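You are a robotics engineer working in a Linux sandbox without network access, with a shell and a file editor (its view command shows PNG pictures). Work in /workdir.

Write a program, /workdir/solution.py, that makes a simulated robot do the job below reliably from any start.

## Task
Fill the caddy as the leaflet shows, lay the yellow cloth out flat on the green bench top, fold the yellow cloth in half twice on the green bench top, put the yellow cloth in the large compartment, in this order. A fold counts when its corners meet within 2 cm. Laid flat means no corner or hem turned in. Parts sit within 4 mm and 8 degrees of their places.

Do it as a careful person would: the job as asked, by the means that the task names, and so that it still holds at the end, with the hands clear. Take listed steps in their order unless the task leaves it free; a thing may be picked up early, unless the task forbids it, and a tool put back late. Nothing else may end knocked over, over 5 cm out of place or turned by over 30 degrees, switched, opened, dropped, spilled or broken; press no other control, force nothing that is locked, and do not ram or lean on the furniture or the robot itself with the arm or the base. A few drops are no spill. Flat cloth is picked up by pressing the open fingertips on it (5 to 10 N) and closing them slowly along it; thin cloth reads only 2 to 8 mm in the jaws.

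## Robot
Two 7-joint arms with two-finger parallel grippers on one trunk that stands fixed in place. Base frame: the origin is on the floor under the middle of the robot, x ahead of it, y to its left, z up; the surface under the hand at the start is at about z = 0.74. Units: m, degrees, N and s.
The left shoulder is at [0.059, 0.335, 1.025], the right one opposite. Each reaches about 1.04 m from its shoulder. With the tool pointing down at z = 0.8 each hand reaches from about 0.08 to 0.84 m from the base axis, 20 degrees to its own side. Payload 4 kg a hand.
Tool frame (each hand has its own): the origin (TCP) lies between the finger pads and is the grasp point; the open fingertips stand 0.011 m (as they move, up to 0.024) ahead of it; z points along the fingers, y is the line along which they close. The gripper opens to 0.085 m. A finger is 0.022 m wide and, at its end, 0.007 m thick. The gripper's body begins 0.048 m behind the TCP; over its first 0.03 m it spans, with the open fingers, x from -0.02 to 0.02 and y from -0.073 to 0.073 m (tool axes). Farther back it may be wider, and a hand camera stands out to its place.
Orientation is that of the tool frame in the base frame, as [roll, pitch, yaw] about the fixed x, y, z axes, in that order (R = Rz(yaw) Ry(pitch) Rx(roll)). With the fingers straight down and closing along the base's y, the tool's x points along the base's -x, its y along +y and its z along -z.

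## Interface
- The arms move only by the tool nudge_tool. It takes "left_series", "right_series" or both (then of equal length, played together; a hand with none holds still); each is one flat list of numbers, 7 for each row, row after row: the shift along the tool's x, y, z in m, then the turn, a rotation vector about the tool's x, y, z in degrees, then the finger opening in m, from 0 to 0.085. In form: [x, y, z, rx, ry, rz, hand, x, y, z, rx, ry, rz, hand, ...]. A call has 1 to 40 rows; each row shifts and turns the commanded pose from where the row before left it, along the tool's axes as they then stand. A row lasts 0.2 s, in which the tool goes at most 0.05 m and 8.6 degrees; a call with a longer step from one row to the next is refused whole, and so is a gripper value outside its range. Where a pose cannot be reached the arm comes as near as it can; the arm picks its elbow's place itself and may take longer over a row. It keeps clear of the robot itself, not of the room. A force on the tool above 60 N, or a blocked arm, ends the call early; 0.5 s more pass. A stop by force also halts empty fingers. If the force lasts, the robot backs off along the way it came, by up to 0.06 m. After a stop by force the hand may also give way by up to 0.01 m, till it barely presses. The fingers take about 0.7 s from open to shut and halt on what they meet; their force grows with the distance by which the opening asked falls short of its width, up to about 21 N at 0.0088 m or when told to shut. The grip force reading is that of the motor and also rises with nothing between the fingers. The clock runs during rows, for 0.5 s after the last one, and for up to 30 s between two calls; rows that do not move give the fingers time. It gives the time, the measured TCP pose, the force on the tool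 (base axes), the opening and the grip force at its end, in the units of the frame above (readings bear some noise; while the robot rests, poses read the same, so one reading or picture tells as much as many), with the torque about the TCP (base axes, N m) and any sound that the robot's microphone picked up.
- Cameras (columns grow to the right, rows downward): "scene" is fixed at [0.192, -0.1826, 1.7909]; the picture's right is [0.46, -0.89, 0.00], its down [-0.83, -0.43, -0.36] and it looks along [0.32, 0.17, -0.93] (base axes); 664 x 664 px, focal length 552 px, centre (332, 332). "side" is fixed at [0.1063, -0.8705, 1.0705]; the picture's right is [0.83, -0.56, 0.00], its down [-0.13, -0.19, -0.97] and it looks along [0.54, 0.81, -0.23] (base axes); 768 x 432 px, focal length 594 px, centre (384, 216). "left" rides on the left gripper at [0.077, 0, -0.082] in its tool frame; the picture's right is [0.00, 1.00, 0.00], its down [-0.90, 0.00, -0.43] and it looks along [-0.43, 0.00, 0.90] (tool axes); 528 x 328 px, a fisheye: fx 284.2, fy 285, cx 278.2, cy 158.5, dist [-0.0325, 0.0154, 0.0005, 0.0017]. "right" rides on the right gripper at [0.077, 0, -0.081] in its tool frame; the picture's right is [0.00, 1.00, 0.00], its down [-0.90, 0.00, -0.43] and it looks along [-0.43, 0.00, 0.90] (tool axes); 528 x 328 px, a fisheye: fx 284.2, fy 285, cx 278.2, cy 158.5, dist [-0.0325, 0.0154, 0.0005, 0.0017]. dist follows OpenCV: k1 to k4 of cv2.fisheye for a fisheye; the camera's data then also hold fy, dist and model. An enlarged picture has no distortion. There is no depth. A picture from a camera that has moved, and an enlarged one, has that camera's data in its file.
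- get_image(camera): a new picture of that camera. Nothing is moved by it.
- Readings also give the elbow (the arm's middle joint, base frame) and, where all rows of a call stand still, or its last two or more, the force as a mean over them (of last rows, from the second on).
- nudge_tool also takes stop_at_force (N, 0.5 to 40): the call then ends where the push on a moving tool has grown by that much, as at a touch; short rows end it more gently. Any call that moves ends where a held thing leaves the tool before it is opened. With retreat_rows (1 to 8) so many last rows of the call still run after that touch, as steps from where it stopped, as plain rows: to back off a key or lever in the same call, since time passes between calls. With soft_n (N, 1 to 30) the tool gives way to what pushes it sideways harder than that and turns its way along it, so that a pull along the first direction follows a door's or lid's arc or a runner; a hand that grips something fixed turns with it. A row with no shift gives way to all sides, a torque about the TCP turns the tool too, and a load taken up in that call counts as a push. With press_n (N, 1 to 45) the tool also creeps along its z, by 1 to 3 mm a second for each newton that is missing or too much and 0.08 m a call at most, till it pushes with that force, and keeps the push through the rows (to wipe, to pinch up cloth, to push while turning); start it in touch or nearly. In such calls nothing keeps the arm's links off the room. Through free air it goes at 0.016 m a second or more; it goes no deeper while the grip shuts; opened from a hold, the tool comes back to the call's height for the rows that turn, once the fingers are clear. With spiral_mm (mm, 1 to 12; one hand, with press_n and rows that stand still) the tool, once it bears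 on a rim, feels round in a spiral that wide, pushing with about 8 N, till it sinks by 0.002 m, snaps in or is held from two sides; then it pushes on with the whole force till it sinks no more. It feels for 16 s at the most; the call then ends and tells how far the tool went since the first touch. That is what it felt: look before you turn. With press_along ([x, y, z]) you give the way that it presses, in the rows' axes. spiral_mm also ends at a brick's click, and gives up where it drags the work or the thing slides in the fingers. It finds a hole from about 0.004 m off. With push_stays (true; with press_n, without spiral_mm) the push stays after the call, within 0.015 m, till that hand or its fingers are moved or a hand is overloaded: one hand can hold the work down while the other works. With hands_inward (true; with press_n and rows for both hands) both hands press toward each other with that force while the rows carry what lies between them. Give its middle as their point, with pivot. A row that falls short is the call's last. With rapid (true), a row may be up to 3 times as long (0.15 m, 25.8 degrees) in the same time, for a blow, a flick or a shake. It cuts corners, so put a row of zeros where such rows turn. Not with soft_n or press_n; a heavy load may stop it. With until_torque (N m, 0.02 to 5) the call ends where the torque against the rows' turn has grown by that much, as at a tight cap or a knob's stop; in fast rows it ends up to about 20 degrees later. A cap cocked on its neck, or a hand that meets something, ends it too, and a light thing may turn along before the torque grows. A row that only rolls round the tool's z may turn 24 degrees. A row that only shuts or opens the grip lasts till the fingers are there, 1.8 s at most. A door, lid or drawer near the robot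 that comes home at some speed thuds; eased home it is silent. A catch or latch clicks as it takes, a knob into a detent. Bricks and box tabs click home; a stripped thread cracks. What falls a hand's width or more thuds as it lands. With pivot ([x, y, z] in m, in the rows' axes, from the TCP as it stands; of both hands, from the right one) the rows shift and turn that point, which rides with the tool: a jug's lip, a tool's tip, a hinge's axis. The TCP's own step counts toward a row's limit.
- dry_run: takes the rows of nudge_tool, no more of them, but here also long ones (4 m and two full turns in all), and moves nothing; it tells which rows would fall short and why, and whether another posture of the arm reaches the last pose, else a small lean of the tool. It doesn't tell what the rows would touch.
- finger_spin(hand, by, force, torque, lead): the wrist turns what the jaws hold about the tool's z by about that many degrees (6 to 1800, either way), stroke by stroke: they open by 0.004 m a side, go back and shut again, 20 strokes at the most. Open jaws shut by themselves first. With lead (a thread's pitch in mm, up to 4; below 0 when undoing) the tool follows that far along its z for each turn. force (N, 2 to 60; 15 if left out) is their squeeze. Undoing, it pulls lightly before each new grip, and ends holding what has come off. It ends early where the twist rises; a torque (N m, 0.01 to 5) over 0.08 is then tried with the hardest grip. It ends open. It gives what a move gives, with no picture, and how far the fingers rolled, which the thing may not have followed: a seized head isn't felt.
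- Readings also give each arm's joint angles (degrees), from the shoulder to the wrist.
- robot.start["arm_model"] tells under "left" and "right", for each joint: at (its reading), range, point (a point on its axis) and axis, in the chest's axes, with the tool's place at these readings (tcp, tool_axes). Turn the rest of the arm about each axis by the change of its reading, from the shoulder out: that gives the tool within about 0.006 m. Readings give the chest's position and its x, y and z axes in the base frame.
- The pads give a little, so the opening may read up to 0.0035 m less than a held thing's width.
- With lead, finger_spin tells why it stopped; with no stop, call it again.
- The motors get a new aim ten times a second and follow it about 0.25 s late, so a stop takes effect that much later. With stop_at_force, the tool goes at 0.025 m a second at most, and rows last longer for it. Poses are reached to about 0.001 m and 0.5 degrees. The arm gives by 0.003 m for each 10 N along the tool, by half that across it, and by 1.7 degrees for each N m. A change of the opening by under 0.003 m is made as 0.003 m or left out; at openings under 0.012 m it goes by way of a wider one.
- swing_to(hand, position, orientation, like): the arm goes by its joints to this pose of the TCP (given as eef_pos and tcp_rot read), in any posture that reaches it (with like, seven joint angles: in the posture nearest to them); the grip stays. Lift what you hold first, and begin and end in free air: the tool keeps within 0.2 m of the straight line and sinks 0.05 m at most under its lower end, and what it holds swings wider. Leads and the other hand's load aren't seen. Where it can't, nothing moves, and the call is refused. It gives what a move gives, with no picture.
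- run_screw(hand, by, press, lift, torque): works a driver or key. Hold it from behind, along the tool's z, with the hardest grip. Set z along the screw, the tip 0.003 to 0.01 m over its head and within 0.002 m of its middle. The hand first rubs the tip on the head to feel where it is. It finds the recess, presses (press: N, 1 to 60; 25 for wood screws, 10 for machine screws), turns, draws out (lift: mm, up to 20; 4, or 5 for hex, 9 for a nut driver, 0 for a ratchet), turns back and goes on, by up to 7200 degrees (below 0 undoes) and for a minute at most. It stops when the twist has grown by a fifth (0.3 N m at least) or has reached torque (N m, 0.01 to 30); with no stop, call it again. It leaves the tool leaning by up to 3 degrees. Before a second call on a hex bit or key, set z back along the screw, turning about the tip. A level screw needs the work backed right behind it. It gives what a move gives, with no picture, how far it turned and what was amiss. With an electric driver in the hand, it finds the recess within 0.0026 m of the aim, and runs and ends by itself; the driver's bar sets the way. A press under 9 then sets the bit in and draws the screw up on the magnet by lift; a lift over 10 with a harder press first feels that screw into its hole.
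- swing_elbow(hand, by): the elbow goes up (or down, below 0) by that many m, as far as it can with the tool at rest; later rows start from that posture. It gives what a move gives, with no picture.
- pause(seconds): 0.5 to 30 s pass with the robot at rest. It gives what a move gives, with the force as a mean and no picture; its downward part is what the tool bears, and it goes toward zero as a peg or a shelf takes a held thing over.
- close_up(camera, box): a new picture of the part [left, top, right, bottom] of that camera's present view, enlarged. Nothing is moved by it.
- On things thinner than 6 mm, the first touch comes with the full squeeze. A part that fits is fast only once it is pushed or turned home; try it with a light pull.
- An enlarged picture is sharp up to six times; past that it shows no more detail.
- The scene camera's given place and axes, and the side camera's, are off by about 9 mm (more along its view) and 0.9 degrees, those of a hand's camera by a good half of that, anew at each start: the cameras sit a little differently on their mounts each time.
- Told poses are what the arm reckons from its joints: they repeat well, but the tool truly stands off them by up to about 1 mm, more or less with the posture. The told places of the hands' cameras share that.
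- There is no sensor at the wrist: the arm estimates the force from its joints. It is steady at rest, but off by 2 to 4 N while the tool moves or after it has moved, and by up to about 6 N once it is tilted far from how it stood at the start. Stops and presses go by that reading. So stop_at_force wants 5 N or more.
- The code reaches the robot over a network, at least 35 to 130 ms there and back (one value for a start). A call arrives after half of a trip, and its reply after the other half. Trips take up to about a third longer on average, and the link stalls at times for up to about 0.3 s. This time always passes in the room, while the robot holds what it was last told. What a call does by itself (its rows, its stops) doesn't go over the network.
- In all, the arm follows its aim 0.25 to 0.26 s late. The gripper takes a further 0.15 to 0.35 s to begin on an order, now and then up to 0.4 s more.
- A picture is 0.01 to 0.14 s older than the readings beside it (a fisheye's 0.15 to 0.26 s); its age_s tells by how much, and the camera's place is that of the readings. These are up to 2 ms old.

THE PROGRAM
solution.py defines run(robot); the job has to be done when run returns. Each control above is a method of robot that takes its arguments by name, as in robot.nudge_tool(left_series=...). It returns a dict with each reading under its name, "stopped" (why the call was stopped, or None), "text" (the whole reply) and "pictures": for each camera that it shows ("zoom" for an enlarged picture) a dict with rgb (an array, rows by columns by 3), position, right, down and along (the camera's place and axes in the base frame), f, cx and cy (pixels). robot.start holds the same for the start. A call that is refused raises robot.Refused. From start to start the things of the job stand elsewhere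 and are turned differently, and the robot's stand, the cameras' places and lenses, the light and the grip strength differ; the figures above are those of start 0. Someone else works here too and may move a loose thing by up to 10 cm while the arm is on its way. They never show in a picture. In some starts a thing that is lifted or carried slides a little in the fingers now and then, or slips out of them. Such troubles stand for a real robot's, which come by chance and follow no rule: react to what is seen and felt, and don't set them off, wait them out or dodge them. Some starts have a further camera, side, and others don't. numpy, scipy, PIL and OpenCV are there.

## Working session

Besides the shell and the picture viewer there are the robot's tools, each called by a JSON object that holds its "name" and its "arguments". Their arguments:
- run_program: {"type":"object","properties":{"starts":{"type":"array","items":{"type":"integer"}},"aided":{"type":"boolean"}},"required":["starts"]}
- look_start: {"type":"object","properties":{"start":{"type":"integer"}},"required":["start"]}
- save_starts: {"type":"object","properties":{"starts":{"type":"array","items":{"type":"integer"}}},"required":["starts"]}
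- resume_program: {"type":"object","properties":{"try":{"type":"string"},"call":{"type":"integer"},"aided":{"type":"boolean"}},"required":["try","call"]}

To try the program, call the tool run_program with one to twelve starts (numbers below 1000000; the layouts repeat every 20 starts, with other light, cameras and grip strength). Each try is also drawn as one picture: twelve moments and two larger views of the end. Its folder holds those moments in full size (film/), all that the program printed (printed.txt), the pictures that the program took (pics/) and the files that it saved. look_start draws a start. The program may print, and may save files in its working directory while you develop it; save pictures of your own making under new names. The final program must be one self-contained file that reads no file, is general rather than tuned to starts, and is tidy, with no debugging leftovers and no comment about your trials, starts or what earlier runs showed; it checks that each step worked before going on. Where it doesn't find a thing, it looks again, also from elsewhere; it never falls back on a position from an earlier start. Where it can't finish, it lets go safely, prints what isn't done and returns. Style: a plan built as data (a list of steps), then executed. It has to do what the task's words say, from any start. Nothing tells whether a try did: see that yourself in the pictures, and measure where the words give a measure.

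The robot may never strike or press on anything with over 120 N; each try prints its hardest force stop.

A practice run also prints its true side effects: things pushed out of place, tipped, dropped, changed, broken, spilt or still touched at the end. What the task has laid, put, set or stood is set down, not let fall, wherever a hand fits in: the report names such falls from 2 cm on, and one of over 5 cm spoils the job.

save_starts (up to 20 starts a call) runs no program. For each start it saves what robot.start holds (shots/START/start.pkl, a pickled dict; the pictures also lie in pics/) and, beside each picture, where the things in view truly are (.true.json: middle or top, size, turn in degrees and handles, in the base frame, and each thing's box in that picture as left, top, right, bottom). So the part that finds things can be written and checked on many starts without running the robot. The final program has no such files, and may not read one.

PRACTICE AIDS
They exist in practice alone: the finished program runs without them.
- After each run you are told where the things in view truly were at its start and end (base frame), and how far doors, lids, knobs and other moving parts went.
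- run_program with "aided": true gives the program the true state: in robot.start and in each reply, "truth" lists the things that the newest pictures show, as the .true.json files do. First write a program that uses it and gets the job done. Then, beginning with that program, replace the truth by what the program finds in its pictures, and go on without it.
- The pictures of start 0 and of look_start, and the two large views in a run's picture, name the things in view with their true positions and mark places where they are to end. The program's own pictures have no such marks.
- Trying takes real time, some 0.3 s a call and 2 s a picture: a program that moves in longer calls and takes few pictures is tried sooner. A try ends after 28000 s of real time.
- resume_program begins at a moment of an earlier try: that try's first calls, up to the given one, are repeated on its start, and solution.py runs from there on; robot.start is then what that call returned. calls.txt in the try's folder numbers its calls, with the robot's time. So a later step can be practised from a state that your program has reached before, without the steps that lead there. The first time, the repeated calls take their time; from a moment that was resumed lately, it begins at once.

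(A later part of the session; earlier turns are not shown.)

```bash
cd /workdir; cat dev/src/80_cloth.py
```

```text
# ---------------------------------------------------------------- spreading, folding and stowing the cloth

TRAIL = Lay(0.36, 0.2, face=-1, course=(
    (0.418, 0, 0.378, 65, 90), (0.202, 0, 0.18, 40, 67), (0.018, 0, 0.01, 0, 20),
    (0.012, 0.021, 0.01, 0, 20), (0.005, -0.021, 0.01, 0, 20), (0, 0, 0.01, 0, 20)))
FETCH = Lay(0.26, 0.2, face=-1, hoist=True, course=((0.32, 0, 0.31, 65, 90), (0.15, 0, 0.13, 40, 67), (0, 0, 0.01, 0, 20)))
SPREAD = Lay(0.275, CLOTH_SIDE, face=-1, course=(
    (0.355, 0, 0.292, 65, 90), (0.275, 0, 0.255, 58, 86), (0.143, 0, 0.138, 40, 63), (0.03, 0, 0.008, 0, 12),
    (0.02, 0.035, 0.008, 0, 12), (0.008, -0.035, 0.008, 0, 12), (0, 0, 0.008, 0, 12)))
FIRST_FOLD = Lay(0.135, CLOTH_SIDE, hoist=True, course=(
    (0.235, 0, 0.153, 65, 90), (0.135, 0, 0.115, 58, 86), (0.062, 0, 0.068, 40, 76), (0, 0, 0.013, 0, 38)))
STOW = Lay(0.18, 0.21, course=((0.3, 0, 0.06, 0, 35), (0.2, 0, 0.06, 0, 35), (0.1, 0, 0.045, 0, 30), (0, 0, 0.019, 0, 13)))
CORNER_GAP = CLOTH_SIDE - np.sqrt(2) * NIP_DEPTH
# For cloth in so many layers: the least and the most that its outline measures when it lies neatly.
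NEAT = {1: ((0.284, 0.284), (0.306, 0.306)), 2: ((0.284, 0.141), (0.307, 0.156)), 4: ((0.143, 0.143), (0.1605, 0.158))}


def second_fold(edge):
    """The Lay that draws the doubled strip in over the bench's end, this far back, which combs its corners out."""
    return Lay(0.138, CLOTH_SIDE / 2, hoist=True, course=(
        (edge + 0.04, 0, 0.158, 65, 90), (edge + 0.04, 0, 0.07, 65, 90), (edge - 0.03, 0, 0.055, 55, 85),
        (edge - 0.14, 0, 0.03, 10, 45), (0, 0, 0.016, 0, 38)))


class Spoilt(Exception):
    """The cloth has to be laid out anew."""


class Folder:
    """Spreads the cloth, folds it and puts it into the caddy."""

    GOES = 60

    def __init__(self, place):
        self.place, self.rig, self.bench = place, place.rig, place.bench
        self.planner = Planner(place)
        self.dice = np.random.default_rng(0)
        self.home = self.find_home()
        self.where = Spot(self.bench.cloth.middle(self.home), 90.0)
        self.sheet, self.layers = None, 0
        self.last = None                # the Move by which it was laid
        self.closed = None              # the way from its middle to the side or corner that its folds have closed

    def find_home(self):
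        """The middle of the roomiest place on the bench that is handy for both arms."""
        grid = block(np.arange(0.35, 0.7, 0.01), np.arange(-0.2, 0.4, 0.01), [0.0])[:, :2]
        room = np.minimum(self.planner.room(grid), self.bench.inset(grid))
        return grid[np.argmin(length(grid - (0.5, 0.05)) + 3 * np.maximum(0.22 - room, 0))]

    # ---- looking

    def see(self, floor=BENCH):
        """The cloth as it lies now."""
        for shift in ((0.0, 0.0), (-0.06, 0.03), None):
            self.sheet = self.look(floor)
            if self.sheet is not None:
                note(self,self.sheet)
                return self.sheet
            if shift is not None:
                self.place.survey(shift)
                self.where = replace(self.where, xy=self.bench.cloth.middle(self.home))
        raise Trouble("the cloth is not in sight")

    def look(self, floor):
        """The cloth, if it is about where it was, from as many views as it takes to see all its outline."""
        arm = self.rig.left if self.where.xy[1] > -0.05 else self.rig.right
        heading = min((self.where.yaw + 90, self.where.yaw - 90), key=lambda h: abs(wrap(h - arm.aim.heading)))
        views, target = [], self.where.xy
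        for _ in range(4):
            views.append(self.place.look_at(arm, at_height(target, BENCH), 0.46, heading, None))
            sheet = self.outline(views, floor, 0.45, 0.002)
            if sheet is None:
                return None
            pixels = views[-1].project(at_height(sheet.line, floor))
            box = np.clip([pixels.min(0) - 16, pixels.max(0) + 16], 0, views[-1].rgb.shape[1::-1])
            views[-1:] = [self.place.eyes[arm].look(box.ravel()), views[-1]]
            self.where = sheet.spot
            if not len(sheet.unseen):
                break
            target = (sheet.spot.xy + sheet.unseen.mean(0)) / 2
        return self.outline(views, floor, 0.26, 0.001)

    def outline(self, views, floor, reach, cell):
        chart = Chart(views, floor + 0.003, self.where.xy, reach, cell)
        lines = chart.outlines(is_yellow(chart))
        return Sheet(chart, lines[0]) if lines and area(lines[0]) > 0.004 else None

    def has_moved(self, sheet, arms):
        """Whether the hands' cameras show the cloth anywhere else than where it was seen."""
        chart = Chart([self.place.eyes[arm].look(None) for arm in arms], BENCH + 0.003, self.where.xy, 0.3, 0.002)
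        gaps = sheet.patch.gap(chart.points)
        astray = (is_green(chart) & (gaps < -0.007)) | (is_yellow(chart) & (gaps > 0.03))
        log('  astray',int(astray.sum()*4))
        return astray.sum() * chart.cell ** 2 > 0.0006

    # ---- handling

    def come_over(self, holds, opening):
        """Brings the hands over their Nips."""
        for arm in set(self.place.arms) - {hold.arm for hold in holds}:
            self.place.park(arm)
        sheet, self.sheet = self.sheet, None
        for hold in sorted(holds, key=lambda hold: length(hold.arm.aim.pos[:2] - self.where.xy)):
            self.place.reach(hold.arm, hold.on_bench(0.06, opening), opening=opening, speed=0.24, still=2)
        if self.layers and self.has_moved(sheet, [hold.arm for hold in holds]):
            raise Mishap("it is not where it was")

    def stroke(self, holds, openings):
        """Presses the fingertips down and runs them through these openings."""
        self.rig.move({hold.arm: [hold.on_bench(0.006, openings[0])] for hold in holds}, speed=0.15)
        asked = [openings[0]] * 3 + list(openings) + [openings[-1]] * 2
        reached = [openings[0]] * 5 + list(openings)
        self.rig.play({hold.arm: [(hold.on_bench(0.006, now), next_) for now, next_ in zip(reached, asked)]
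                       for hold in holds}, press_n=holds[0].nip.press)

    @staticmethod
    def holding(move):
        return all(hold.nip.wad[0] < hold.arm.width < hold.nip.wad[1] for hold in move.holds)

    def run(self, *keys, **options):
        """Runs the hands through key poses; returns why they stopped, or None."""
        return self.rig.move({arm: [poses[arm] for poses in keys] for arm in keys[0]}, short=True, **options)

    def shake_off(self, poses, **options):
        """Takes the hands to poses, also where cloth leaves the fingers on the way."""
        for _ in range(3):
            if not let_slip(self.run(poses, **options)):
                break

    def carry(self, move, keys, **options):
        """Runs the held cloth through key poses."""
        stopped = self.run(*keys, **options)
        if not self.holding(move):
            raise Mishap("it slipped out of the fingers")
        if stopped or any(length(arm.pose.pos - pose.pos) > 0.02 for arm, pose in keys[-1].items()):
            log('STOPPED',stopped,[round(length(arm.pose.pos-pose.pos),3) for arm,pose in keys[-1].items()])
            raise Mishap("the hands did not get through with it")

    def take(self, move):
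        """Pinches the cloth up and lifts it a little."""
        span = move.holds[0].nip.span
        self.come_over(move.holds, span)
        if not self.planner.feasible(move, {hold.arm: hold.arm.joints for hold in move.holds}):
            raise Mishap("the arms stand awkwardly")
        self.stroke(move.holds, np.linspace(span, 0.0, int(span / 0.0065) + 2))
        w=[h.arm.width for h in move.holds]
        self.rig.play({hold.arm: [(hold.arm.aim.shifted(0.001 * min(row, 6) * UP), 0.0) for row in range(1, 9)]
                       for hold in move.holds})
        v=[h.arm.width for h in move.holds]
        if self.holding(move):
            self.run(move.over_nips(0.05), speed=0.1)
        log('  lifted',w,v,[h.arm.width for h in move.holds])
        if not self.holding(move):
            self.let_go(move)
            raise Mishap("the fingers did not get hold of it")

    def let_go(self, move):
        """Lets go of the cloth where it was taken up."""
        self.shake_off(move.over_nips(0.012), speed=0.1)
        self.rig.grip({hold.arm: 0.03 for hold in move.holds}, 3)
        self.shake_off(move.over_nips(0.1))

    def put_back(self, move):
        """Brings what the hands still hold back to where it was taken up."""
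        self.last = None
        self.shake_off({hold.arm: hold.arm.aim.at(max(hold.arm.aim.pos[2], BENCH + 0.09)) for hold in move.holds})
        self.shake_off(move.approach()[0])
        self.let_go(move)

    def tauten(self, move, gap):
        """Draws the hands apart till the cloth is taut, to this gap at most; returns the Move with the gap reached."""
        stopped = self.run(replace(move, gap=gap).poses(move.lay.course[0]), speed=0.03, stop_at_force=6)
        tips = [hold.arm.pose.pos + fingertip(0.0) * hold.arm.pose.axes[:, 2] for hold in move.holds]
        log('  taut',bool(stopped),round(move.gap,3),round(length(tips[0]-tips[1]),3))
        return replace(move, gap=min(length(tips[0] - tips[1]) - 0.004 * bool(stopped), gap))

    def release(self, move):
        """Opens the leaning fingers so that the lower one stays where it is, and draws them away."""
        lay = move.lay
        rise = 0.55 * toward(lay.course[-1][-1])[1]
        steps = list(zip((0, 0, 0.008, 0.016, 0.024), (0.008, 0.016, 0.024, 0.024, 0.024)))
        self.rig.play({hold.arm: [(hold.arm.aim.shifted(rise * now * UP), asked) for now, asked in steps]
                       for hold in move.holds})
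        for stage in lay.parting:
            self.shake_off(move.poses(stage, 0.024), speed=0.1)
        self.where = Spot(move.lane.place([lay.hang / 2 - 0.01, 0.0]), move.lane.yaw + 90 * (lay.width > lay.hang))
        self.last = move

    def perform(self, move, gap=0.0):
        """Takes the cloth up, draws it out to a gap, lays it along its lane and lets go of it."""
        log('move',[(h.arm.side,h.facing,h.pitch,h.nip.point.round(3).tolist()) for h in move.holds],round(move.gap,3),move.lane.xy,round(move.lane.yaw),'face',move.lay.face)
        MOVES.append((len(SHOTS),[(h.nip.point,h.nip.inward) for h in move.holds],move.lane.xy,move.lane.yaw))
        self.take(move)
        try:
            self.carry(move, [*move.approach(), move.poses(move.lay.course[0])], speed=0.15, still=2)
            drawn = self.tauten(move, gap) if gap > move.gap + 0.002 else move
            self.carry(drawn, [drawn.poses(stage) for stage in move.lay.course[1:]], speed=0.1, still=1)
            log('  laid',[h.arm.width for h in move.holds],*[h.arm.force.round() for h in move.holds])
        except Mishap:
            self.put_back(move)
            raise
        self.release(drawn)

    # ---- spreading

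    @staticmethod
    def pairs(sheet):
        """Pairs of Nips worth lifting the cloth by: (worth, left Nip, right Nip, gap to draw them out to)."""
        for one, other in itertools.permutations(sheet.corners, 2):
            chord = one.tip - other.tip
            body = unit(-across(chord))
            if (sheet.line.mean(0) - one.tip) @ body > 0 and 0.17 < length(chord) < CLOTH_SIDE + 0.008:
                square = min(one.inward @ unit(body - unit(chord)), other.inward @ unit(body + unit(chord)))
                worth = one.trust * other.trust * np.exp(square - 1)
                yield worth, Nip.at_corner(one, -45), Nip.at_corner(other, 45), CORNER_GAP + 0.003
        for corner, way in itertools.product(sheet.corners, (1, -1)):
            run = min(sheet.straight(corner, way) - 0.02, 0.25)
            if run > 0.16:
                nips = (Nip.at_corner(corner, -45 * way), Nip.at_hem(*sheet.hem_point(corner, way, run)))
                yield (0.12 * corner.trust * run / CLOTH_SIDE, *nips[::way], 0.0)

    def hang_out(self, sheet):
        """Lifts the cloth by two promising places and lays it out again; tells whether there are any."""
        options = [(worth * weight * self.dice.uniform(0.75, 1.0), face, *rest) for worth, *rest in self.pairs(sheet)
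                   for face, weight in ((-1, 1.0), (1, 0.3 if sheet.cover > 0.8 else 0.65)) if worth > 0.04]
        for worth, face, left, right, gap in sorted(options, key=lambda option: -option[0])[:10]:
            span = min(length(left.point - right.point), CORNER_GAP)
            move = self.planner.move_home((left, right), span, replace(SPREAD, face=face), self.home)
            if move is not None:
                log('pair',round(worth,2),'hem' if gap==0 else '')
                self.perform(move, gap)
                return True
            log('  no move for',round(worth,2),face)
        return False

    def toss(self, sheet):
        """Lifts the cloth by one of its likeliest corners and trails it over the bench."""
        corners = sorted(sheet.corners, key=lambda corner: corner.angle - 100 * corner.trust + self.dice.uniform(0, 30))
        for corner, face in itertools.product(corners, (-1, 1)):
            move = self.planner.move_home((Nip.at_corner(corner),), 0.0, replace(TRAIL, face=face), self.home)
            if move is not None:
                log('toss',round(corner.angle),round(corner.trust,2))
                return self.perform(move)
        self.fetch(sheet)

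    def fetch(self, sheet):
        """Lifts the cloth wherever a hand can, on the bench or in the large compartment, and trails it over the bench."""
        points = sheet.chart.points[::10, ::10].reshape(-1, 2)
        inside = self.bench.compartment_room(points)
        ease = np.minimum(np.maximum(inside, self.planner.room(points)) - 0.04, -sheet.patch.gap(points))
        for k in np.argsort(-ease * self.dice.uniform(0.5, 1.0, len(ease)))[:min(12, np.sum(ease > 0.005))]:
            floor = CADDY_FLOOR - BENCH if inside[k] > 0 else 0.0
            nip = Nip(points[k], toward(self.dice.uniform(0, 360)), span=0.06, still=0.0, floor=floor)
            move = self.planner.move_home((nip,), 0.0, FETCH, self.home)
            if move is not None:
                log('fetch')
                return self.perform(move)
        raise Trouble("no hand can take the cloth up")

    def wipe(self, lacks):
        """Strokes the cloth out toward one or two Lacks, which flattens ridges and what is turned up there."""
        nips = [Nip(lack.point + min(0.058 + lack.depth, 0.082) * lack.inward, lack.inward, span=0.084, roll=-2, press=7)
                for lack in lacks]
        for choice in [nips] + [[nip] for nip in nips]:
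            for crew in self.planner.crews(choice)[:1]:
                holds = [hold for hold, _ in crew]
                log('wipe',[(h.arm.side,h.pitch,h.nip.point.round(3).tolist()) for h in holds])
                MOVES.append((len(SHOTS),[(h.nip.point,h.nip.inward) for h in holds],holds[0].nip.point,0))
                self.come_over(holds, 0.0)
                self.stroke(holds, np.linspace(0.0, 0.084, 11))
                self.shake_off({hold.arm: hold.on_bench(0.06, 0.084) for hold in holds})
                return True
        return False

    def spread(self):
        covers, shortfall, self.layers = [], np.inf, 0
        for go in range(self.GOES):
            try:
                sheet = self.see()
                lacks = [lack for lack in sheet.lacks((CLOTH_SIDE, CLOTH_SIDE)) if lack.depth > min(0.007 + 0.0001 * go, 0.01)]
                if not lacks:
                    return
                before, shortfall = shortfall, sum(lack.depth - 0.004 for lack in lacks)
                if sheet.cover > 0.86 and lacks[0].depth < 0.04 and shortfall < 0.8 * before and self.wipe(lacks[:2]):
                    continue
                covers, shortfall = covers + [sheet.cover], np.inf
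                stuck = len(covers) > 2 and max(covers[-2:]) < min(covers[-3] + 0.05, 0.75)
                if stuck or sheet.cover < 0.33 or not self.hang_out(sheet):
                    covers = []
                    self.toss(sheet)
            except Mishap as mishap:
                print(f"cloth: {mishap}")
                log('MISHAP',mishap)
                self.place.retire()
        raise Trouble("the cloth does not come to lie flat")

    # ---- folding

    def expect(self, layers, floor=BENCH, shear=0.0):
        """Looks at the cloth, which should lie neatly in so many layers, but for a share of `shear`."""
        sheet = self.sheet if self.sheet is not None else self.see(floor)
        least, most = NEAT[layers]
        lack = sheet.lacks(CLOTH_SIDE * np.array({1: (1, 1), 2: (1, 0.5), 4: (0.5, 0.5)}[layers]))[0].depth
        fill = area(sheet.line) / sheet.size.prod()
        log('expect',layers,(sheet.size*1000).round(),'lack',round(lack*1000),'fill %.3f'%fill)
        if np.any(sheet.size < least) or np.any(sheet.size * (1 - shear) > most) or lack > 0.012 or fill < 0.93 - shear:
            raise Spoilt("it does not lie as it should")
        self.layers = layers
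        return sheet

    def fold_once(self):
        """Pinches the flat cloth up along its middle with both hands and lays it down doubled."""
        spot, gap, options = self.expect(1).spot, CLOTH_SIDE - 0.037, []
        for trail in (toward(spot.yaw + turn) for turn in (0, 90, 180, 270)):
            nips = [Nip.at_crease(spot.xy + side * gap / 2 * across(trail), trail, (0.0009, 0.0048)) for side in (1, -1)]
            move = self.planner.move_home(nips, gap * 1.023, FIRST_FOLD, self.home)
            if move is not None:
                curled_below = self.last is not None and trail @ toward(self.last.lane.yaw) > -0.5
                options.append((sum(abs(hold.pitch) for hold in move.holds) + abs(wrap(move.lane.yaw - bearing(trail))) / 10
                                + 15 * curled_below + self.dice.uniform(0, 5), move))
        if not options:
            raise Spoilt("the hands cannot reach its middle")
        move = min(options, key=lambda option: option[0])[1]
        log('fold 1 along last trail',self.last and round(move.holds[0].nip.inward@toward(self.last.lane.yaw),1))
        self.perform(move)
        self.closed = -toward(move.lane.yaw)
        self.expect(2)

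    def combing_lanes(self, holds):
        """Lanes that run in from the bench's left end, with room for the folded cloth and for towing it off."""
        end, lanes = self.bench.left_end(), []
        for edge, aside in itertools.product(np.arange(0.26, 0.6, 0.04), np.arange(-0.26, 0.2, 0.03)):
            lane = replace(end, xy=end.place([-edge, aside]))
            swept = lane.place(block(np.linspace(-0.06, edge - 0.11, 8), (-0.075, 0.075), [0.0]))
            room = min(self.planner.room(swept).min(), self.bench.inset(swept).min())
            crowded = max(0.06 - room, 0) + max(0.2 - self.bench.caddy.gap(lane.xy, CADDY_SIZE), 0) / 4
            if room > 0.015 and holds[0].arm is self.rig.left:
                turn = abs(wrap(lane.yaw - bearing(holds[0].nip.inward)))
                cost = length(lane.xy - (0.45, 0.12)) + 4 * crowded + turn / 1000 + self.dice.uniform(0, 0.02)
                lanes.append((cost, second_fold(edge), lane))
        return sorted(lanes, key=lambda lane: lane[0])[:16]

    def fold_again(self):
        """Pinches the doubled cloth up at its middle with one hand and lays it down doubled again."""
        spot = self.expect(2).spot
        for trail in sorted((toward(spot.yaw + turn) for turn in (0, 180)), key=lambda way: -way[1]):
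            move = self.planner.move((Nip.at_crease(spot.xy, trail, (0.0015, 0.0065)),), 0.0, self.combing_lanes)
            if move is not None:
                log('fold 2')
                self.perform(move)
                self.closed = toward(move.lane.yaw + np.copysign(135, cross2(trail, self.closed)))
                self.expect(4)
                return
        raise Spoilt("the hand cannot reach its middle")

    # ---- stowing

    def towing_lanes(self, holds):
        """Lanes along the large compartment's diagonals to which the cloth can be towed."""
        caddy, start, lanes = self.bench.caddy, holds[0].nip.point, []
        middle = caddy.place(COMPARTMENT[0])
        for turn, skew in itertools.product((45, 135, 225, 315), (0, 7, -7, 14, -14)):
            yaw = caddy.yaw + turn + skew
            lane = Spot(middle - 0.08 * toward(yaw), yaw)
            head = lane.place(STOW.course[0][:2])
            path = np.vstack([np.linspace(start, head, 10), np.linspace(head, middle, 5)])
            room = min(self.bench.leaflet.gap(path).min() - 0.04, self.bench.inset(path).min())
            bend = abs(wrap(bearing(start - head) - yaw))
            if room > 0.02 and bend < 100:
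                lanes.append((bend / 200 + abs(skew) / 80 + 6 * max(0.1 - room, 0), STOW, lane))
        return lanes

    def stow(self):
        """Takes the folded cloth by its closed corner and tows it over the wall into the large compartment."""
        sheet = self.expect(4)
        self.place.sight_caddy()
        inward = min((toward(sheet.spot.yaw + turn) for turn in (45, 135, 225, 315)), key=lambda way: way @ self.closed)
        tip = sheet.spot.place(np.sign(sheet.spot.local(sheet.spot.xy - inward)) * sheet.size / 2)
        tip += inward * np.min((sheet.line - tip) @ inward)
        nip = Nip(tip + 0.03 * inward, inward, span=0.041, wad=(0.0009, 0.012), press=9)
        move = self.planner.move((nip,), 0.0, self.towing_lanes, Tow)
        if move is None:
            raise Spoilt("no hand can tow it to the caddy")
        self.perform(move)
        if self.bench.compartment_room(self.expect(4, CADDY_FLOOR, 0.04).line).min() < -0.004:
            raise Spoilt("it does not lie within the compartment")
```

```bash
cd /workdir; cat dev/src/75_holds.py dev/src/70_sheet.py dev/src/90_plan.py
```

```text
# ---------------------------------------------------------------- holding and laying cloth

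NIP_DEPTH = 0.034


def nod(angle):
    return turn_matrix(np.radians([0.0, angle, 0.0]))


@dataclass(frozen=True)
class Nip:
    """Where cloth is pinched up: the fingers meet at `point`, closing along `inward`, toward the cloth's body.

    With `still` at 1 the inner finger rests and the outer one goes the whole `span`; at 0 both go alike.
    In the air `inward` is turned by `slant` from the way that the cloth hangs.
    """
    point: np.ndarray
    inward: np.ndarray
    slant: float = 0.0
    span: float = 0.044
    still: float = 1.0
    wad: tuple = (0.0009, 0.025)    # the openings that tell of a good hold
    floor: float = 0.0              # height of what the cloth lies on
    roll: float = 0.0               # how far the fingers lean to point inward
    press: float = 8.0              # the push on the fingertips

    @staticmethod
    def at_corner(corner, slant=0.0):
        return Nip(corner.tip + NIP_DEPTH * corner.inward, corner.inward, slant)

    @staticmethod
    def at_hem(edge, inward):
        return Nip(edge + 0.056 * inward, inward)

    @staticmethod
    def at_crease(point, inward, wad):
        return Nip(point, inward, span=0.042, still=0.0, wad=wad, press=11)


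@dataclass(frozen=True)
class Hold:
    """A hand at a Nip; `facing` (1 or -1) picks the side that its camera is on, `pitch` leans it that way."""
    arm: Arm
    nip: Nip
    facing: int
    pitch: float

    def pose(self, point, height, turn, opening):
        axes = turn @ spin(90 * self.facing) @ nod(self.pitch) @ FINGERS_DOWN
        height += 0.008 * abs(toward(self.pitch)[1])
        return Pose.from_axes(at_height(point, BENCH + height) - fingertip(opening) * axes[:, 2], axes)

    def on_bench(self, height, opening=0.0):
        nip = self.nip
        point = nip.point - nip.inward * nip.still * opening / 2
        height += nip.floor + abs(toward(nip.roll)[1]) * (opening / 2 + 0.007)
        return self.pose(point, height, spin(bearing(nip.inward)) @ nod(-nip.roll), opening)

    def in_lane(self, lane, offset, stage, face, opening=0.0):
        back, aside, height, sag, roll = stage
        turn = spin(lane.yaw) @ nod(sag) @ spin(face * self.nip.slant) @ nod(-roll) @ spin(90 - 90 * face)
        return self.pose(lane.place([back, aside + face * offset]), height, turn, opening)


@dataclass(frozen=True)
class Lay:
    """How held cloth is laid in a lane, a Spot at the hands' last place that points along the trailing cloth.

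    A stage of the `course` is: distance back along the lane, distance aside, height, slope of the cloth,
    lean of the fingers on it.
    """
    hang: float             # length of what trails from the fingers
    width: float
    course: tuple
    face: int = 1           # -1 lays it other face up, so that the creases of the pinch curl up and can be wiped out
    hoist: bool = False     # whether it has to hang clear before it is carried off

    @property
    def parting(self):
        *_, low, _, roll = self.course[-1]
        return (-0.0008 * roll, 0, low + 0.033, 0, roll), (-0.0008 * roll - 0.005, 0, 0.11, 0, roll / 2)

    def ground(self):
        """Points round where the cloth will rest, and round all that it and the hands sweep."""
        def rim(front, back, half):
            return np.vstack([block(np.linspace(front, back, 7), (-half, half), [0.0]),
                              block((front, back), np.linspace(-half, half, 7), [0.0])])[:, :2]
        back, aside, *_, roll = np.array(self.course).T
        return rim(-0.04, self.hang, self.width / 2), rim(-0.04 - 0.002 * roll[-1], back[0], self.width / 2 + aside.max())


@dataclass(frozen=True)
class Move:
    """Cloth taken up by one or two Holds `gap` apart, the first on the left as seen along it, and laid in a lane."""
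    holds: tuple
    gap: float
    lay: Lay
    lane: Spot

    def poses(self, stage, opening=0.0):
        return {hold.arm: hold.in_lane(self.lane, side * self.gap / 2, stage, self.lay.face, opening)
                for hold, side in zip(self.holds, (1, -1))}

    def over_nips(self, height, opening=0.0):
        return {hold.arm: hold.on_bench(height, opening) for hold in self.holds}

    def approach(self):
        """Poses between the pinch and the head of the lane."""
        lay, nips = self.lay, [hold.nip for hold in self.holds]
        first, last = np.mean([nip.point for nip in nips], 0), self.lane.place(lay.course[0][:2])
        yaw = bearing(-across(nips[0].point - nips[1].point) if len(nips) > 1 else nips[0].inward)
        share = min(0.5, 0.03 / length(last - first)) if lay.hoist else 0.5
        midway = Spot(first + share * (last - first), yaw + share * wrap(self.lane.yaw + 90 - 90 * lay.face - yaw))
        height = lay.course[0][2] * (1.0 if lay.hoist else 0.86)
        return [replace(self, lane=midway, lay=replace(lay, face=1)).poses((0, 0, height, 70, 75))]

    def keys(self):
        return [self.over_nips(0.05), *self.approach(), *map(self.poses, self.lay.course + self.lay.parting)]


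class Tow(Move):
    """A Move in which the cloth is never lifted clear, so that its layers stay as they lie."""

    def approach(self):
        first, last = self.holds[0].nip.point, self.lane.place(self.lay.course[0][:2])
        share = min(0.45, 0.1 / length(last - first))
        return [replace(self, lane=Spot(first + part * (last - first), bearing(first - last)))
                .poses((0, *self.lay.course[0][1:])) for part in (share, 1 - share)]


def arms_gap(postures):
    """The least distance between two arms' forearms and hands, given {arm: joints}."""
    bodies = []
    for arm, joints in postures.items():
        tip, axes, points, _ = arm.forward(joints)
        wrist = tip - arm.links[2] * axes[:, 2]
        centres = np.vstack([tip + HAND_BALLS[:, :3] @ axes.T, np.linspace(wrist, points[3], 6)])
        bodies.append((centres, np.concatenate([HAND_BALLS[:, 3], np.full(6, 0.08)])))
    (ones, radii), (others, more) = bodies
    return float(np.min(length(ones[:, None] - others) - radii[:, None] - more))


class Planner:
    """Finds hands and lanes for cloth."""

    PITCHES = (0, 10, -10, 20, -20)

    def __init__(self, place):
        self.place, self.bench = place, place.bench

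    def room(self, points):
        return self.bench.room(points, but=self.bench.cloth)

    def holds(self, arm, nip):
        """The Holds that an arm can take at a Nip, with their postures, the plainest first."""
        fingers = nip.point + np.outer([-nip.span * (1 + nip.still) / 2, nip.span * (1 - nip.still) / 2], nip.inward)
        room = self.bench.compartment_room(fingers) if nip.floor else self.room(fingers)
        if min(room.min() - 0.02, self.bench.inset(fingers).min() - 0.005) < 0:
            return []
        holds = (Hold(arm, nip, facing, pitch) for pitch in self.PITCHES for facing in (1, -1))
        return [(hold, joints) for hold in holds if (joints := arm.posture(hold.on_bench(0.0))) is not None
                and arm.posture(hold.on_bench(0.06, nip.span)) is not None]

    def crews(self, nips):
        """Ways to share Nips out among the hands: each a list of (Hold, posture), the plainest first."""
        crews = []
        for arms in itertools.permutations(self.place.arms, len(nips)):
            if arms[0].sign * (nips[0].point - nips[-1].point)[1] < 0:
                continue
            for crew in itertools.product(*(self.holds(arm, nip) for arm, nip in zip(arms, nips))):
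                gap = arms_gap({hold.arm: joints for hold, joints in crew}) if len(crew) > 1 else 1.0
                if gap > 0.015:
                    twist = sum(abs(np.degrees(joints[6])) for _, joints in crew)
                    crews.append((sum(abs(hold.pitch) for hold, _ in crew) + twist / 40 - 200 * min(gap, 0.05), crew))
        return [crew for _, crew in sorted(crews, key=lambda pair: pair[0])]

    def lanes(self, holds, gap, lay, home):
        """Lanes with room for a Lay, within the arms' reach and near `home`, the best first: (cost, Lay, lane)."""
        grid = block(np.arange(0.2, 0.86, 0.02), np.arange(-0.4, 0.66, 0.03), [0.0])[:, :2]
        if len(holds) > 1:
            yaws = [(turn + 90 - 90 * holds[0].arm.sign * lay.face, abs(turn) / 400) for turn in range(-36, 37, 12)]
        else:
            yaws = [(bearing(lay.face * holds[0].nip.inward) + turn, abs(turn) / 3000) for turn in range(-180, 180, 15)]
        rest, sweep = lay.ground()
        lanes = []
        for yaw, cost in yaws:
            turned = Move(holds, gap, lay, Spot(np.zeros(2), yaw))
            resting, swept = (grid[:, None] + turned.lane.place(points) for points in (rest, sweep))
            room = np.minimum(self.room(swept).min(1), self.bench.inset(resting).min(1))
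            spare = np.min([arm.spare_reach(at_height(grid, 0.0) + pose.pos - arm.links[2] * pose.axes[:, 2])
                            for stage in lay.course + lay.parting for arm, pose in turned.poses(stage).items()], 0)
            cost += length(resting.mean(1) - home) + 4 * np.maximum(0.04 - room, 0) + 4 * np.maximum(0.04 - spare, 0)
            lanes += [(cost[k], lay, Spot(grid[k], yaw)) for k in np.flatnonzero((room > 0.005) & (spare > 0.01))]
        lanes.sort(key=lambda lane: lane[0])
        return lanes[:8] + lanes[8:200:12]

    @staticmethod
    def feasible(move, postures):
        """Whether the arms get through a Move, given {arm: joints} over its Nips."""
        state = {arm: (pose, postures[arm]) for arm, pose in move.over_nips(0.0).items()}
        for poses in move.keys():
            for arm, goal in poses.items():
                state[arm] = arm.wind(state[arm][1], state[arm][0], goal, short=True)
                if state[arm][0] is None or arm.posture(goal, 5) is None:
                    return False
            if len(state) > 1 and arms_gap({arm: joints for arm, (_, joints) in state.items()}) < 0.0:
                return False
        return True

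    def move(self, nips, gap, lanes, kind=Move):
        """The best Move for these Nips into one of the `lanes(holds)`, or None."""
        options = []
        for rank, crew in enumerate(self.crews(nips)[:6 if len(nips) > 1 else 14]):
            holds = tuple(hold for hold, _ in crew)
            postures = {hold.arm: hold.arm.arrival(hold.on_bench(0.06), CRUISE, joints) for hold, joints in crew}
            options += [(cost + 0.03 * rank, kind(holds, gap, lay, lane), postures) for cost, lay, lane in lanes(holds)]
        options.sort(key=lambda option: option[0])
        return next((move for _, move, postures in options if self.feasible(move, postures)), None)

    def move_home(self, nips, gap, lay, home):
        return self.move(nips, gap, lambda holds: self.lanes(holds, gap, lay, home))
# ---------------------------------------------------------------- the cloth as it is seen

CLOTH_SIDE = 0.293
STEP = 0.001


@dataclass(frozen=True)
class Corner:
    """A bend of the outline; `trust` is the chance that it is one of the cloth's own corners."""
    index: int
    tip: np.ndarray
    inward: np.ndarray
    angle: float
    trust: float


@dataclass(frozen=True)
class Lack:
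    """A point that the cloth should reach and does not, by `depth`; `inward` leads from it to the cloth."""
    point: np.ndarray
    inward: np.ndarray
    depth: float


class Sheet:
    """The cloth's outline, as points one STEP apart that run anticlockwise."""

    def __init__(self, chart, line):
        self.chart = chart
        line = ndimage.gaussian_filter1d(line, 1.2, axis=0, mode="wrap")
        line = line if np.sum(cross2(line, np.roll(line, -1, 0))) > 0 else line[::-1]
        run = np.concatenate([[0.0], np.cumsum(length(np.diff(line, axis=0)))])
        self.line = np.stack([np.interp(np.arange(0, run[-1], STEP), run, values) for values in line.T], -1)
        self.patch = Patch(chart, chart.filled(self.line))
        self.cover = area(self.line) / CLOTH_SIDE ** 2
        self.spot, self.size = bounding(self.line)
        self.unseen = self.line[chart.read(chart.gaps(~chart.seen), self.line) < 0.003]
        self.corners = self.find_corners()

    def stretch(self, index, first, last):
        """The points from `first` to `last` metres along the outline, counted from an index."""
        steps = np.linspace(first, last, int(abs(last - first) / STEP) + 1) / STEP
        return self.line[(index + np.int32(np.round(steps))) % len(self.line)]

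    def angles(self, reach):
        """The inner angle at each point, taken this far to both sides."""
        ahead, behind = (np.roll(self.line, way * int(reach / STEP), 0) - self.line for way in (-1, 1))
        return np.degrees(np.arctan2(cross2(ahead, behind), np.sum(ahead * behind, -1))) % 360

    def find_corners(self):
        angles = {reach: self.angles(reach / 1000) for reach in (4, 8, 9, 28, 45)}
        sharp = angles[9] + angles[28]
        peaks = np.flatnonzero((sharp == ndimage.minimum_filter1d(sharp, 41, mode="wrap")) & (angles[28] < 145))
        corners = []
        for index in peaks:
            sides = [self.stretch(index, way * 0.004, way * 0.03) for way in (1, -1)]
            inward = unit(sum(unit(side[-1] - side[0]) for side in sides))
            tip = self.line[index] - 0.0015 * inward
            misshapen = (0.04 * max(angles[45][index] - 95, 0) + 0.04 * max(angles[4][index] - 95, 0)
                         + 0.145 * max(88 - angles[8][index], 0))
            trust = 1 / (1 + np.exp(misshapen + self.roundness(index, tip)))
            corners.append(Corner(index, tip, inward, angles[28][index], float(trust)))
        return corners

    @cached_property
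    def shading(self):
        """The cloth's brightness and how steeply that changes, unmixed with what lies around it."""
        inner = np.float32(self.patch.gaps + 1.0 < -0.002)
        fine, coarse = (cv2.GaussianBlur(self.chart.light * inner, (0, 0), blur)
                        / (cv2.GaussianBlur(inner, (0, 0), blur) + 1e-3) for blur in (1.0, 2.0))
        return fine, np.hypot(*np.gradient(coarse))

    def roundness(self, index, tip):
        """The log odds that a corner is made by a fold, which darkens and shines toward its edge, and not by two hems."""
        (light, slope), chart = self.shading, self.chart
        shade, sheen = [], []
        for way in (1, -1):
            edge = self.stretch(index, way * 0.004, way * 0.026)
            inward = way * across(unit(edge[-1] - edge[0]))
            shade.append(abs(np.mean(chart.read(light, edge + 0.0025 * inward) - chart.read(light, edge + 0.007 * inward))))
            sheen.append(np.mean(chart.read(chart.blue, edge + 0.002 * inward) - chart.read(chart.blue, edge + 0.006 * inward)))
        disc = block(*[np.arange(-0.036, 0.036, 0.002)] * 2, [0.0])[:, :2]
        near = tip + disc[(length(disc) < 0.036) & (self.patch.gap(tip + disc) < -0.0025)]
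        wavy = np.sqrt(np.mean(chart.read(slope, near) ** 2)) if len(near) else 1.0
        return 7.0 + np.log([max(shade) + 0.01, max(*sheen, 0.0) + 0.02, wavy + 0.002]) @ (0.7, 1.36, 0.86)

    def straight(self, corner, way):
        """How far the outline runs on from a corner before it bends off."""
        points = self.stretch(corner.index, 0.0, way * 1.1 * CLOTH_SIDE)
        onward = np.sum(unit(points[35:-20] - points[0]) * unit(points[55:] - points[35:-20]), -1)
        return STEP * (45 + np.argmax(np.append(onward < 0.9, True)))

    def hem_point(self, corner, way, run):
        """A point of the hem this far from a corner, and the way into the cloth there."""
        edge = self.stretch(corner.index, way * (run - 0.015), way * (run + 0.005))
        return edge[-6], way * across(unit(edge[-1] - edge[0]))

    def fitted(self, size):
        """The Spot of the rectangle of this size that holds the outline and follows most of it."""
        def misses(x):
            gaps = spot_of(x).gap(self.line[::3], size)
            return np.where(gaps > 0, 2 * gaps, gaps)
        start = [*self.spot.xy, np.radians(self.spot.yaw)]
        return spot_of(least_squares(misses, start, loss="soft_l1", f_scale=0.002, x_scale=0.01).x)

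    def lacks(self, size):
        """Where the outline falls short of a rectangle's of this size, the worst place first."""
        tips = self.fitted(size).place(np.multiply(size, [(-0.5, -0.5), (0.5, -0.5), (0.5, 0.5), (-0.5, 0.5)]))
        sides = list(zip(tips, np.roll(tips, -1, 0)))
        points = np.vstack([np.linspace(start, end, 20, endpoint=False) for start, end in sides])
        inwards = [toward(bearing(end - start) + (90 if k else 45)) for start, end in sides for k in range(20)]
        depths, nearest = cKDTree(self.line).query(points)
        depths *= self.patch.gap(points) > 0
        lacks = []
        for k in np.argsort(-depths - 0.003 * (np.arange(80) % 20 == 0)):
            if all(length(points[k] - lack.point) > 0.1 for lack in lacks):
                inward = unit(self.line[nearest[k]] - points[k] + 0.008 * inwards[k])
                lacks.append(Lack(points[k], inward, float(depths[k])))
        return lacks
# ---------------------------------------------------------------- the plan

class Job:
    """The robot at its bench, with the helpers that the steps of the plan call on."""

    def __init__(self, robot):
        self.place = Workplace(robot)

    @cached_property
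    def filler(self):
        return Filler(self.place)

    @cached_property
    def folder(self):
        return Folder(self.place)


@dataclass(frozen=True)
class Step:
    name: str
    act: Callable
    goes: int = 1           # how often it is tried in a row


LAY_FLAT = Step("lay the cloth out flat", lambda job: job.folder.spread())
PLAN = [
    Step("look over the bench", lambda job: job.place.get_ready(), goes=2),
    *(Step(f"put the {part.name} in its place", lambda job, part=part: job.filler.fit(part)) for part in PARTS),
    LAY_FLAT,
    Step("fold the cloth in half", lambda job: job.folder.fold_once(), goes=4),
    Step("fold the cloth in half again", lambda job: job.folder.fold_again(), goes=4),
    Step("put the cloth in the large compartment", lambda job: job.folder.stow(), goes=6),
    Step("take the hands clear", lambda job: job.place.retire()),
]
FRESH_STARTS = 3


def carry_out(job, step):
    for _ in range(step.goes):
        try:
            return step.act(job)
        except Mishap as mishap:
            print(f"{step.name}: {mishap}")
            log('MISHAP',step.name,mishap)
            job.place.retire()
    raise Trouble("it went amiss time and again")


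def run(robot):
    robot=Spy(robot)
    job, index, fresh_starts = Job(robot), 0, 0
    try:
        while index < len(PLAN):
            try:
                log('STEP',PLAN[index].name,robot.n)
                carry_out(job, PLAN[index])
                index += 1
            except Spoilt as reason:
                print(f"{PLAN[index].name}: {reason}")
                log('SPOILT',reason)
                fresh_starts += 1
                if fresh_starts > FRESH_STARTS:
                    raise Trouble("the cloth came out wrong time and again") from reason
                index = PLAN.index(LAY_FLAT)
        log('DONE')
    except (Trouble, robot.Refused) as trouble:
        log('TROUBLE',trouble)
        print(f"Stopped: {trouble}. Not done: " + "; ".join(step.name for step in PLAN[index:]))
        job.place.retire()
    except Exception:
        import traceback; log(traceback.format_exc())
    finally: save_shots()
```

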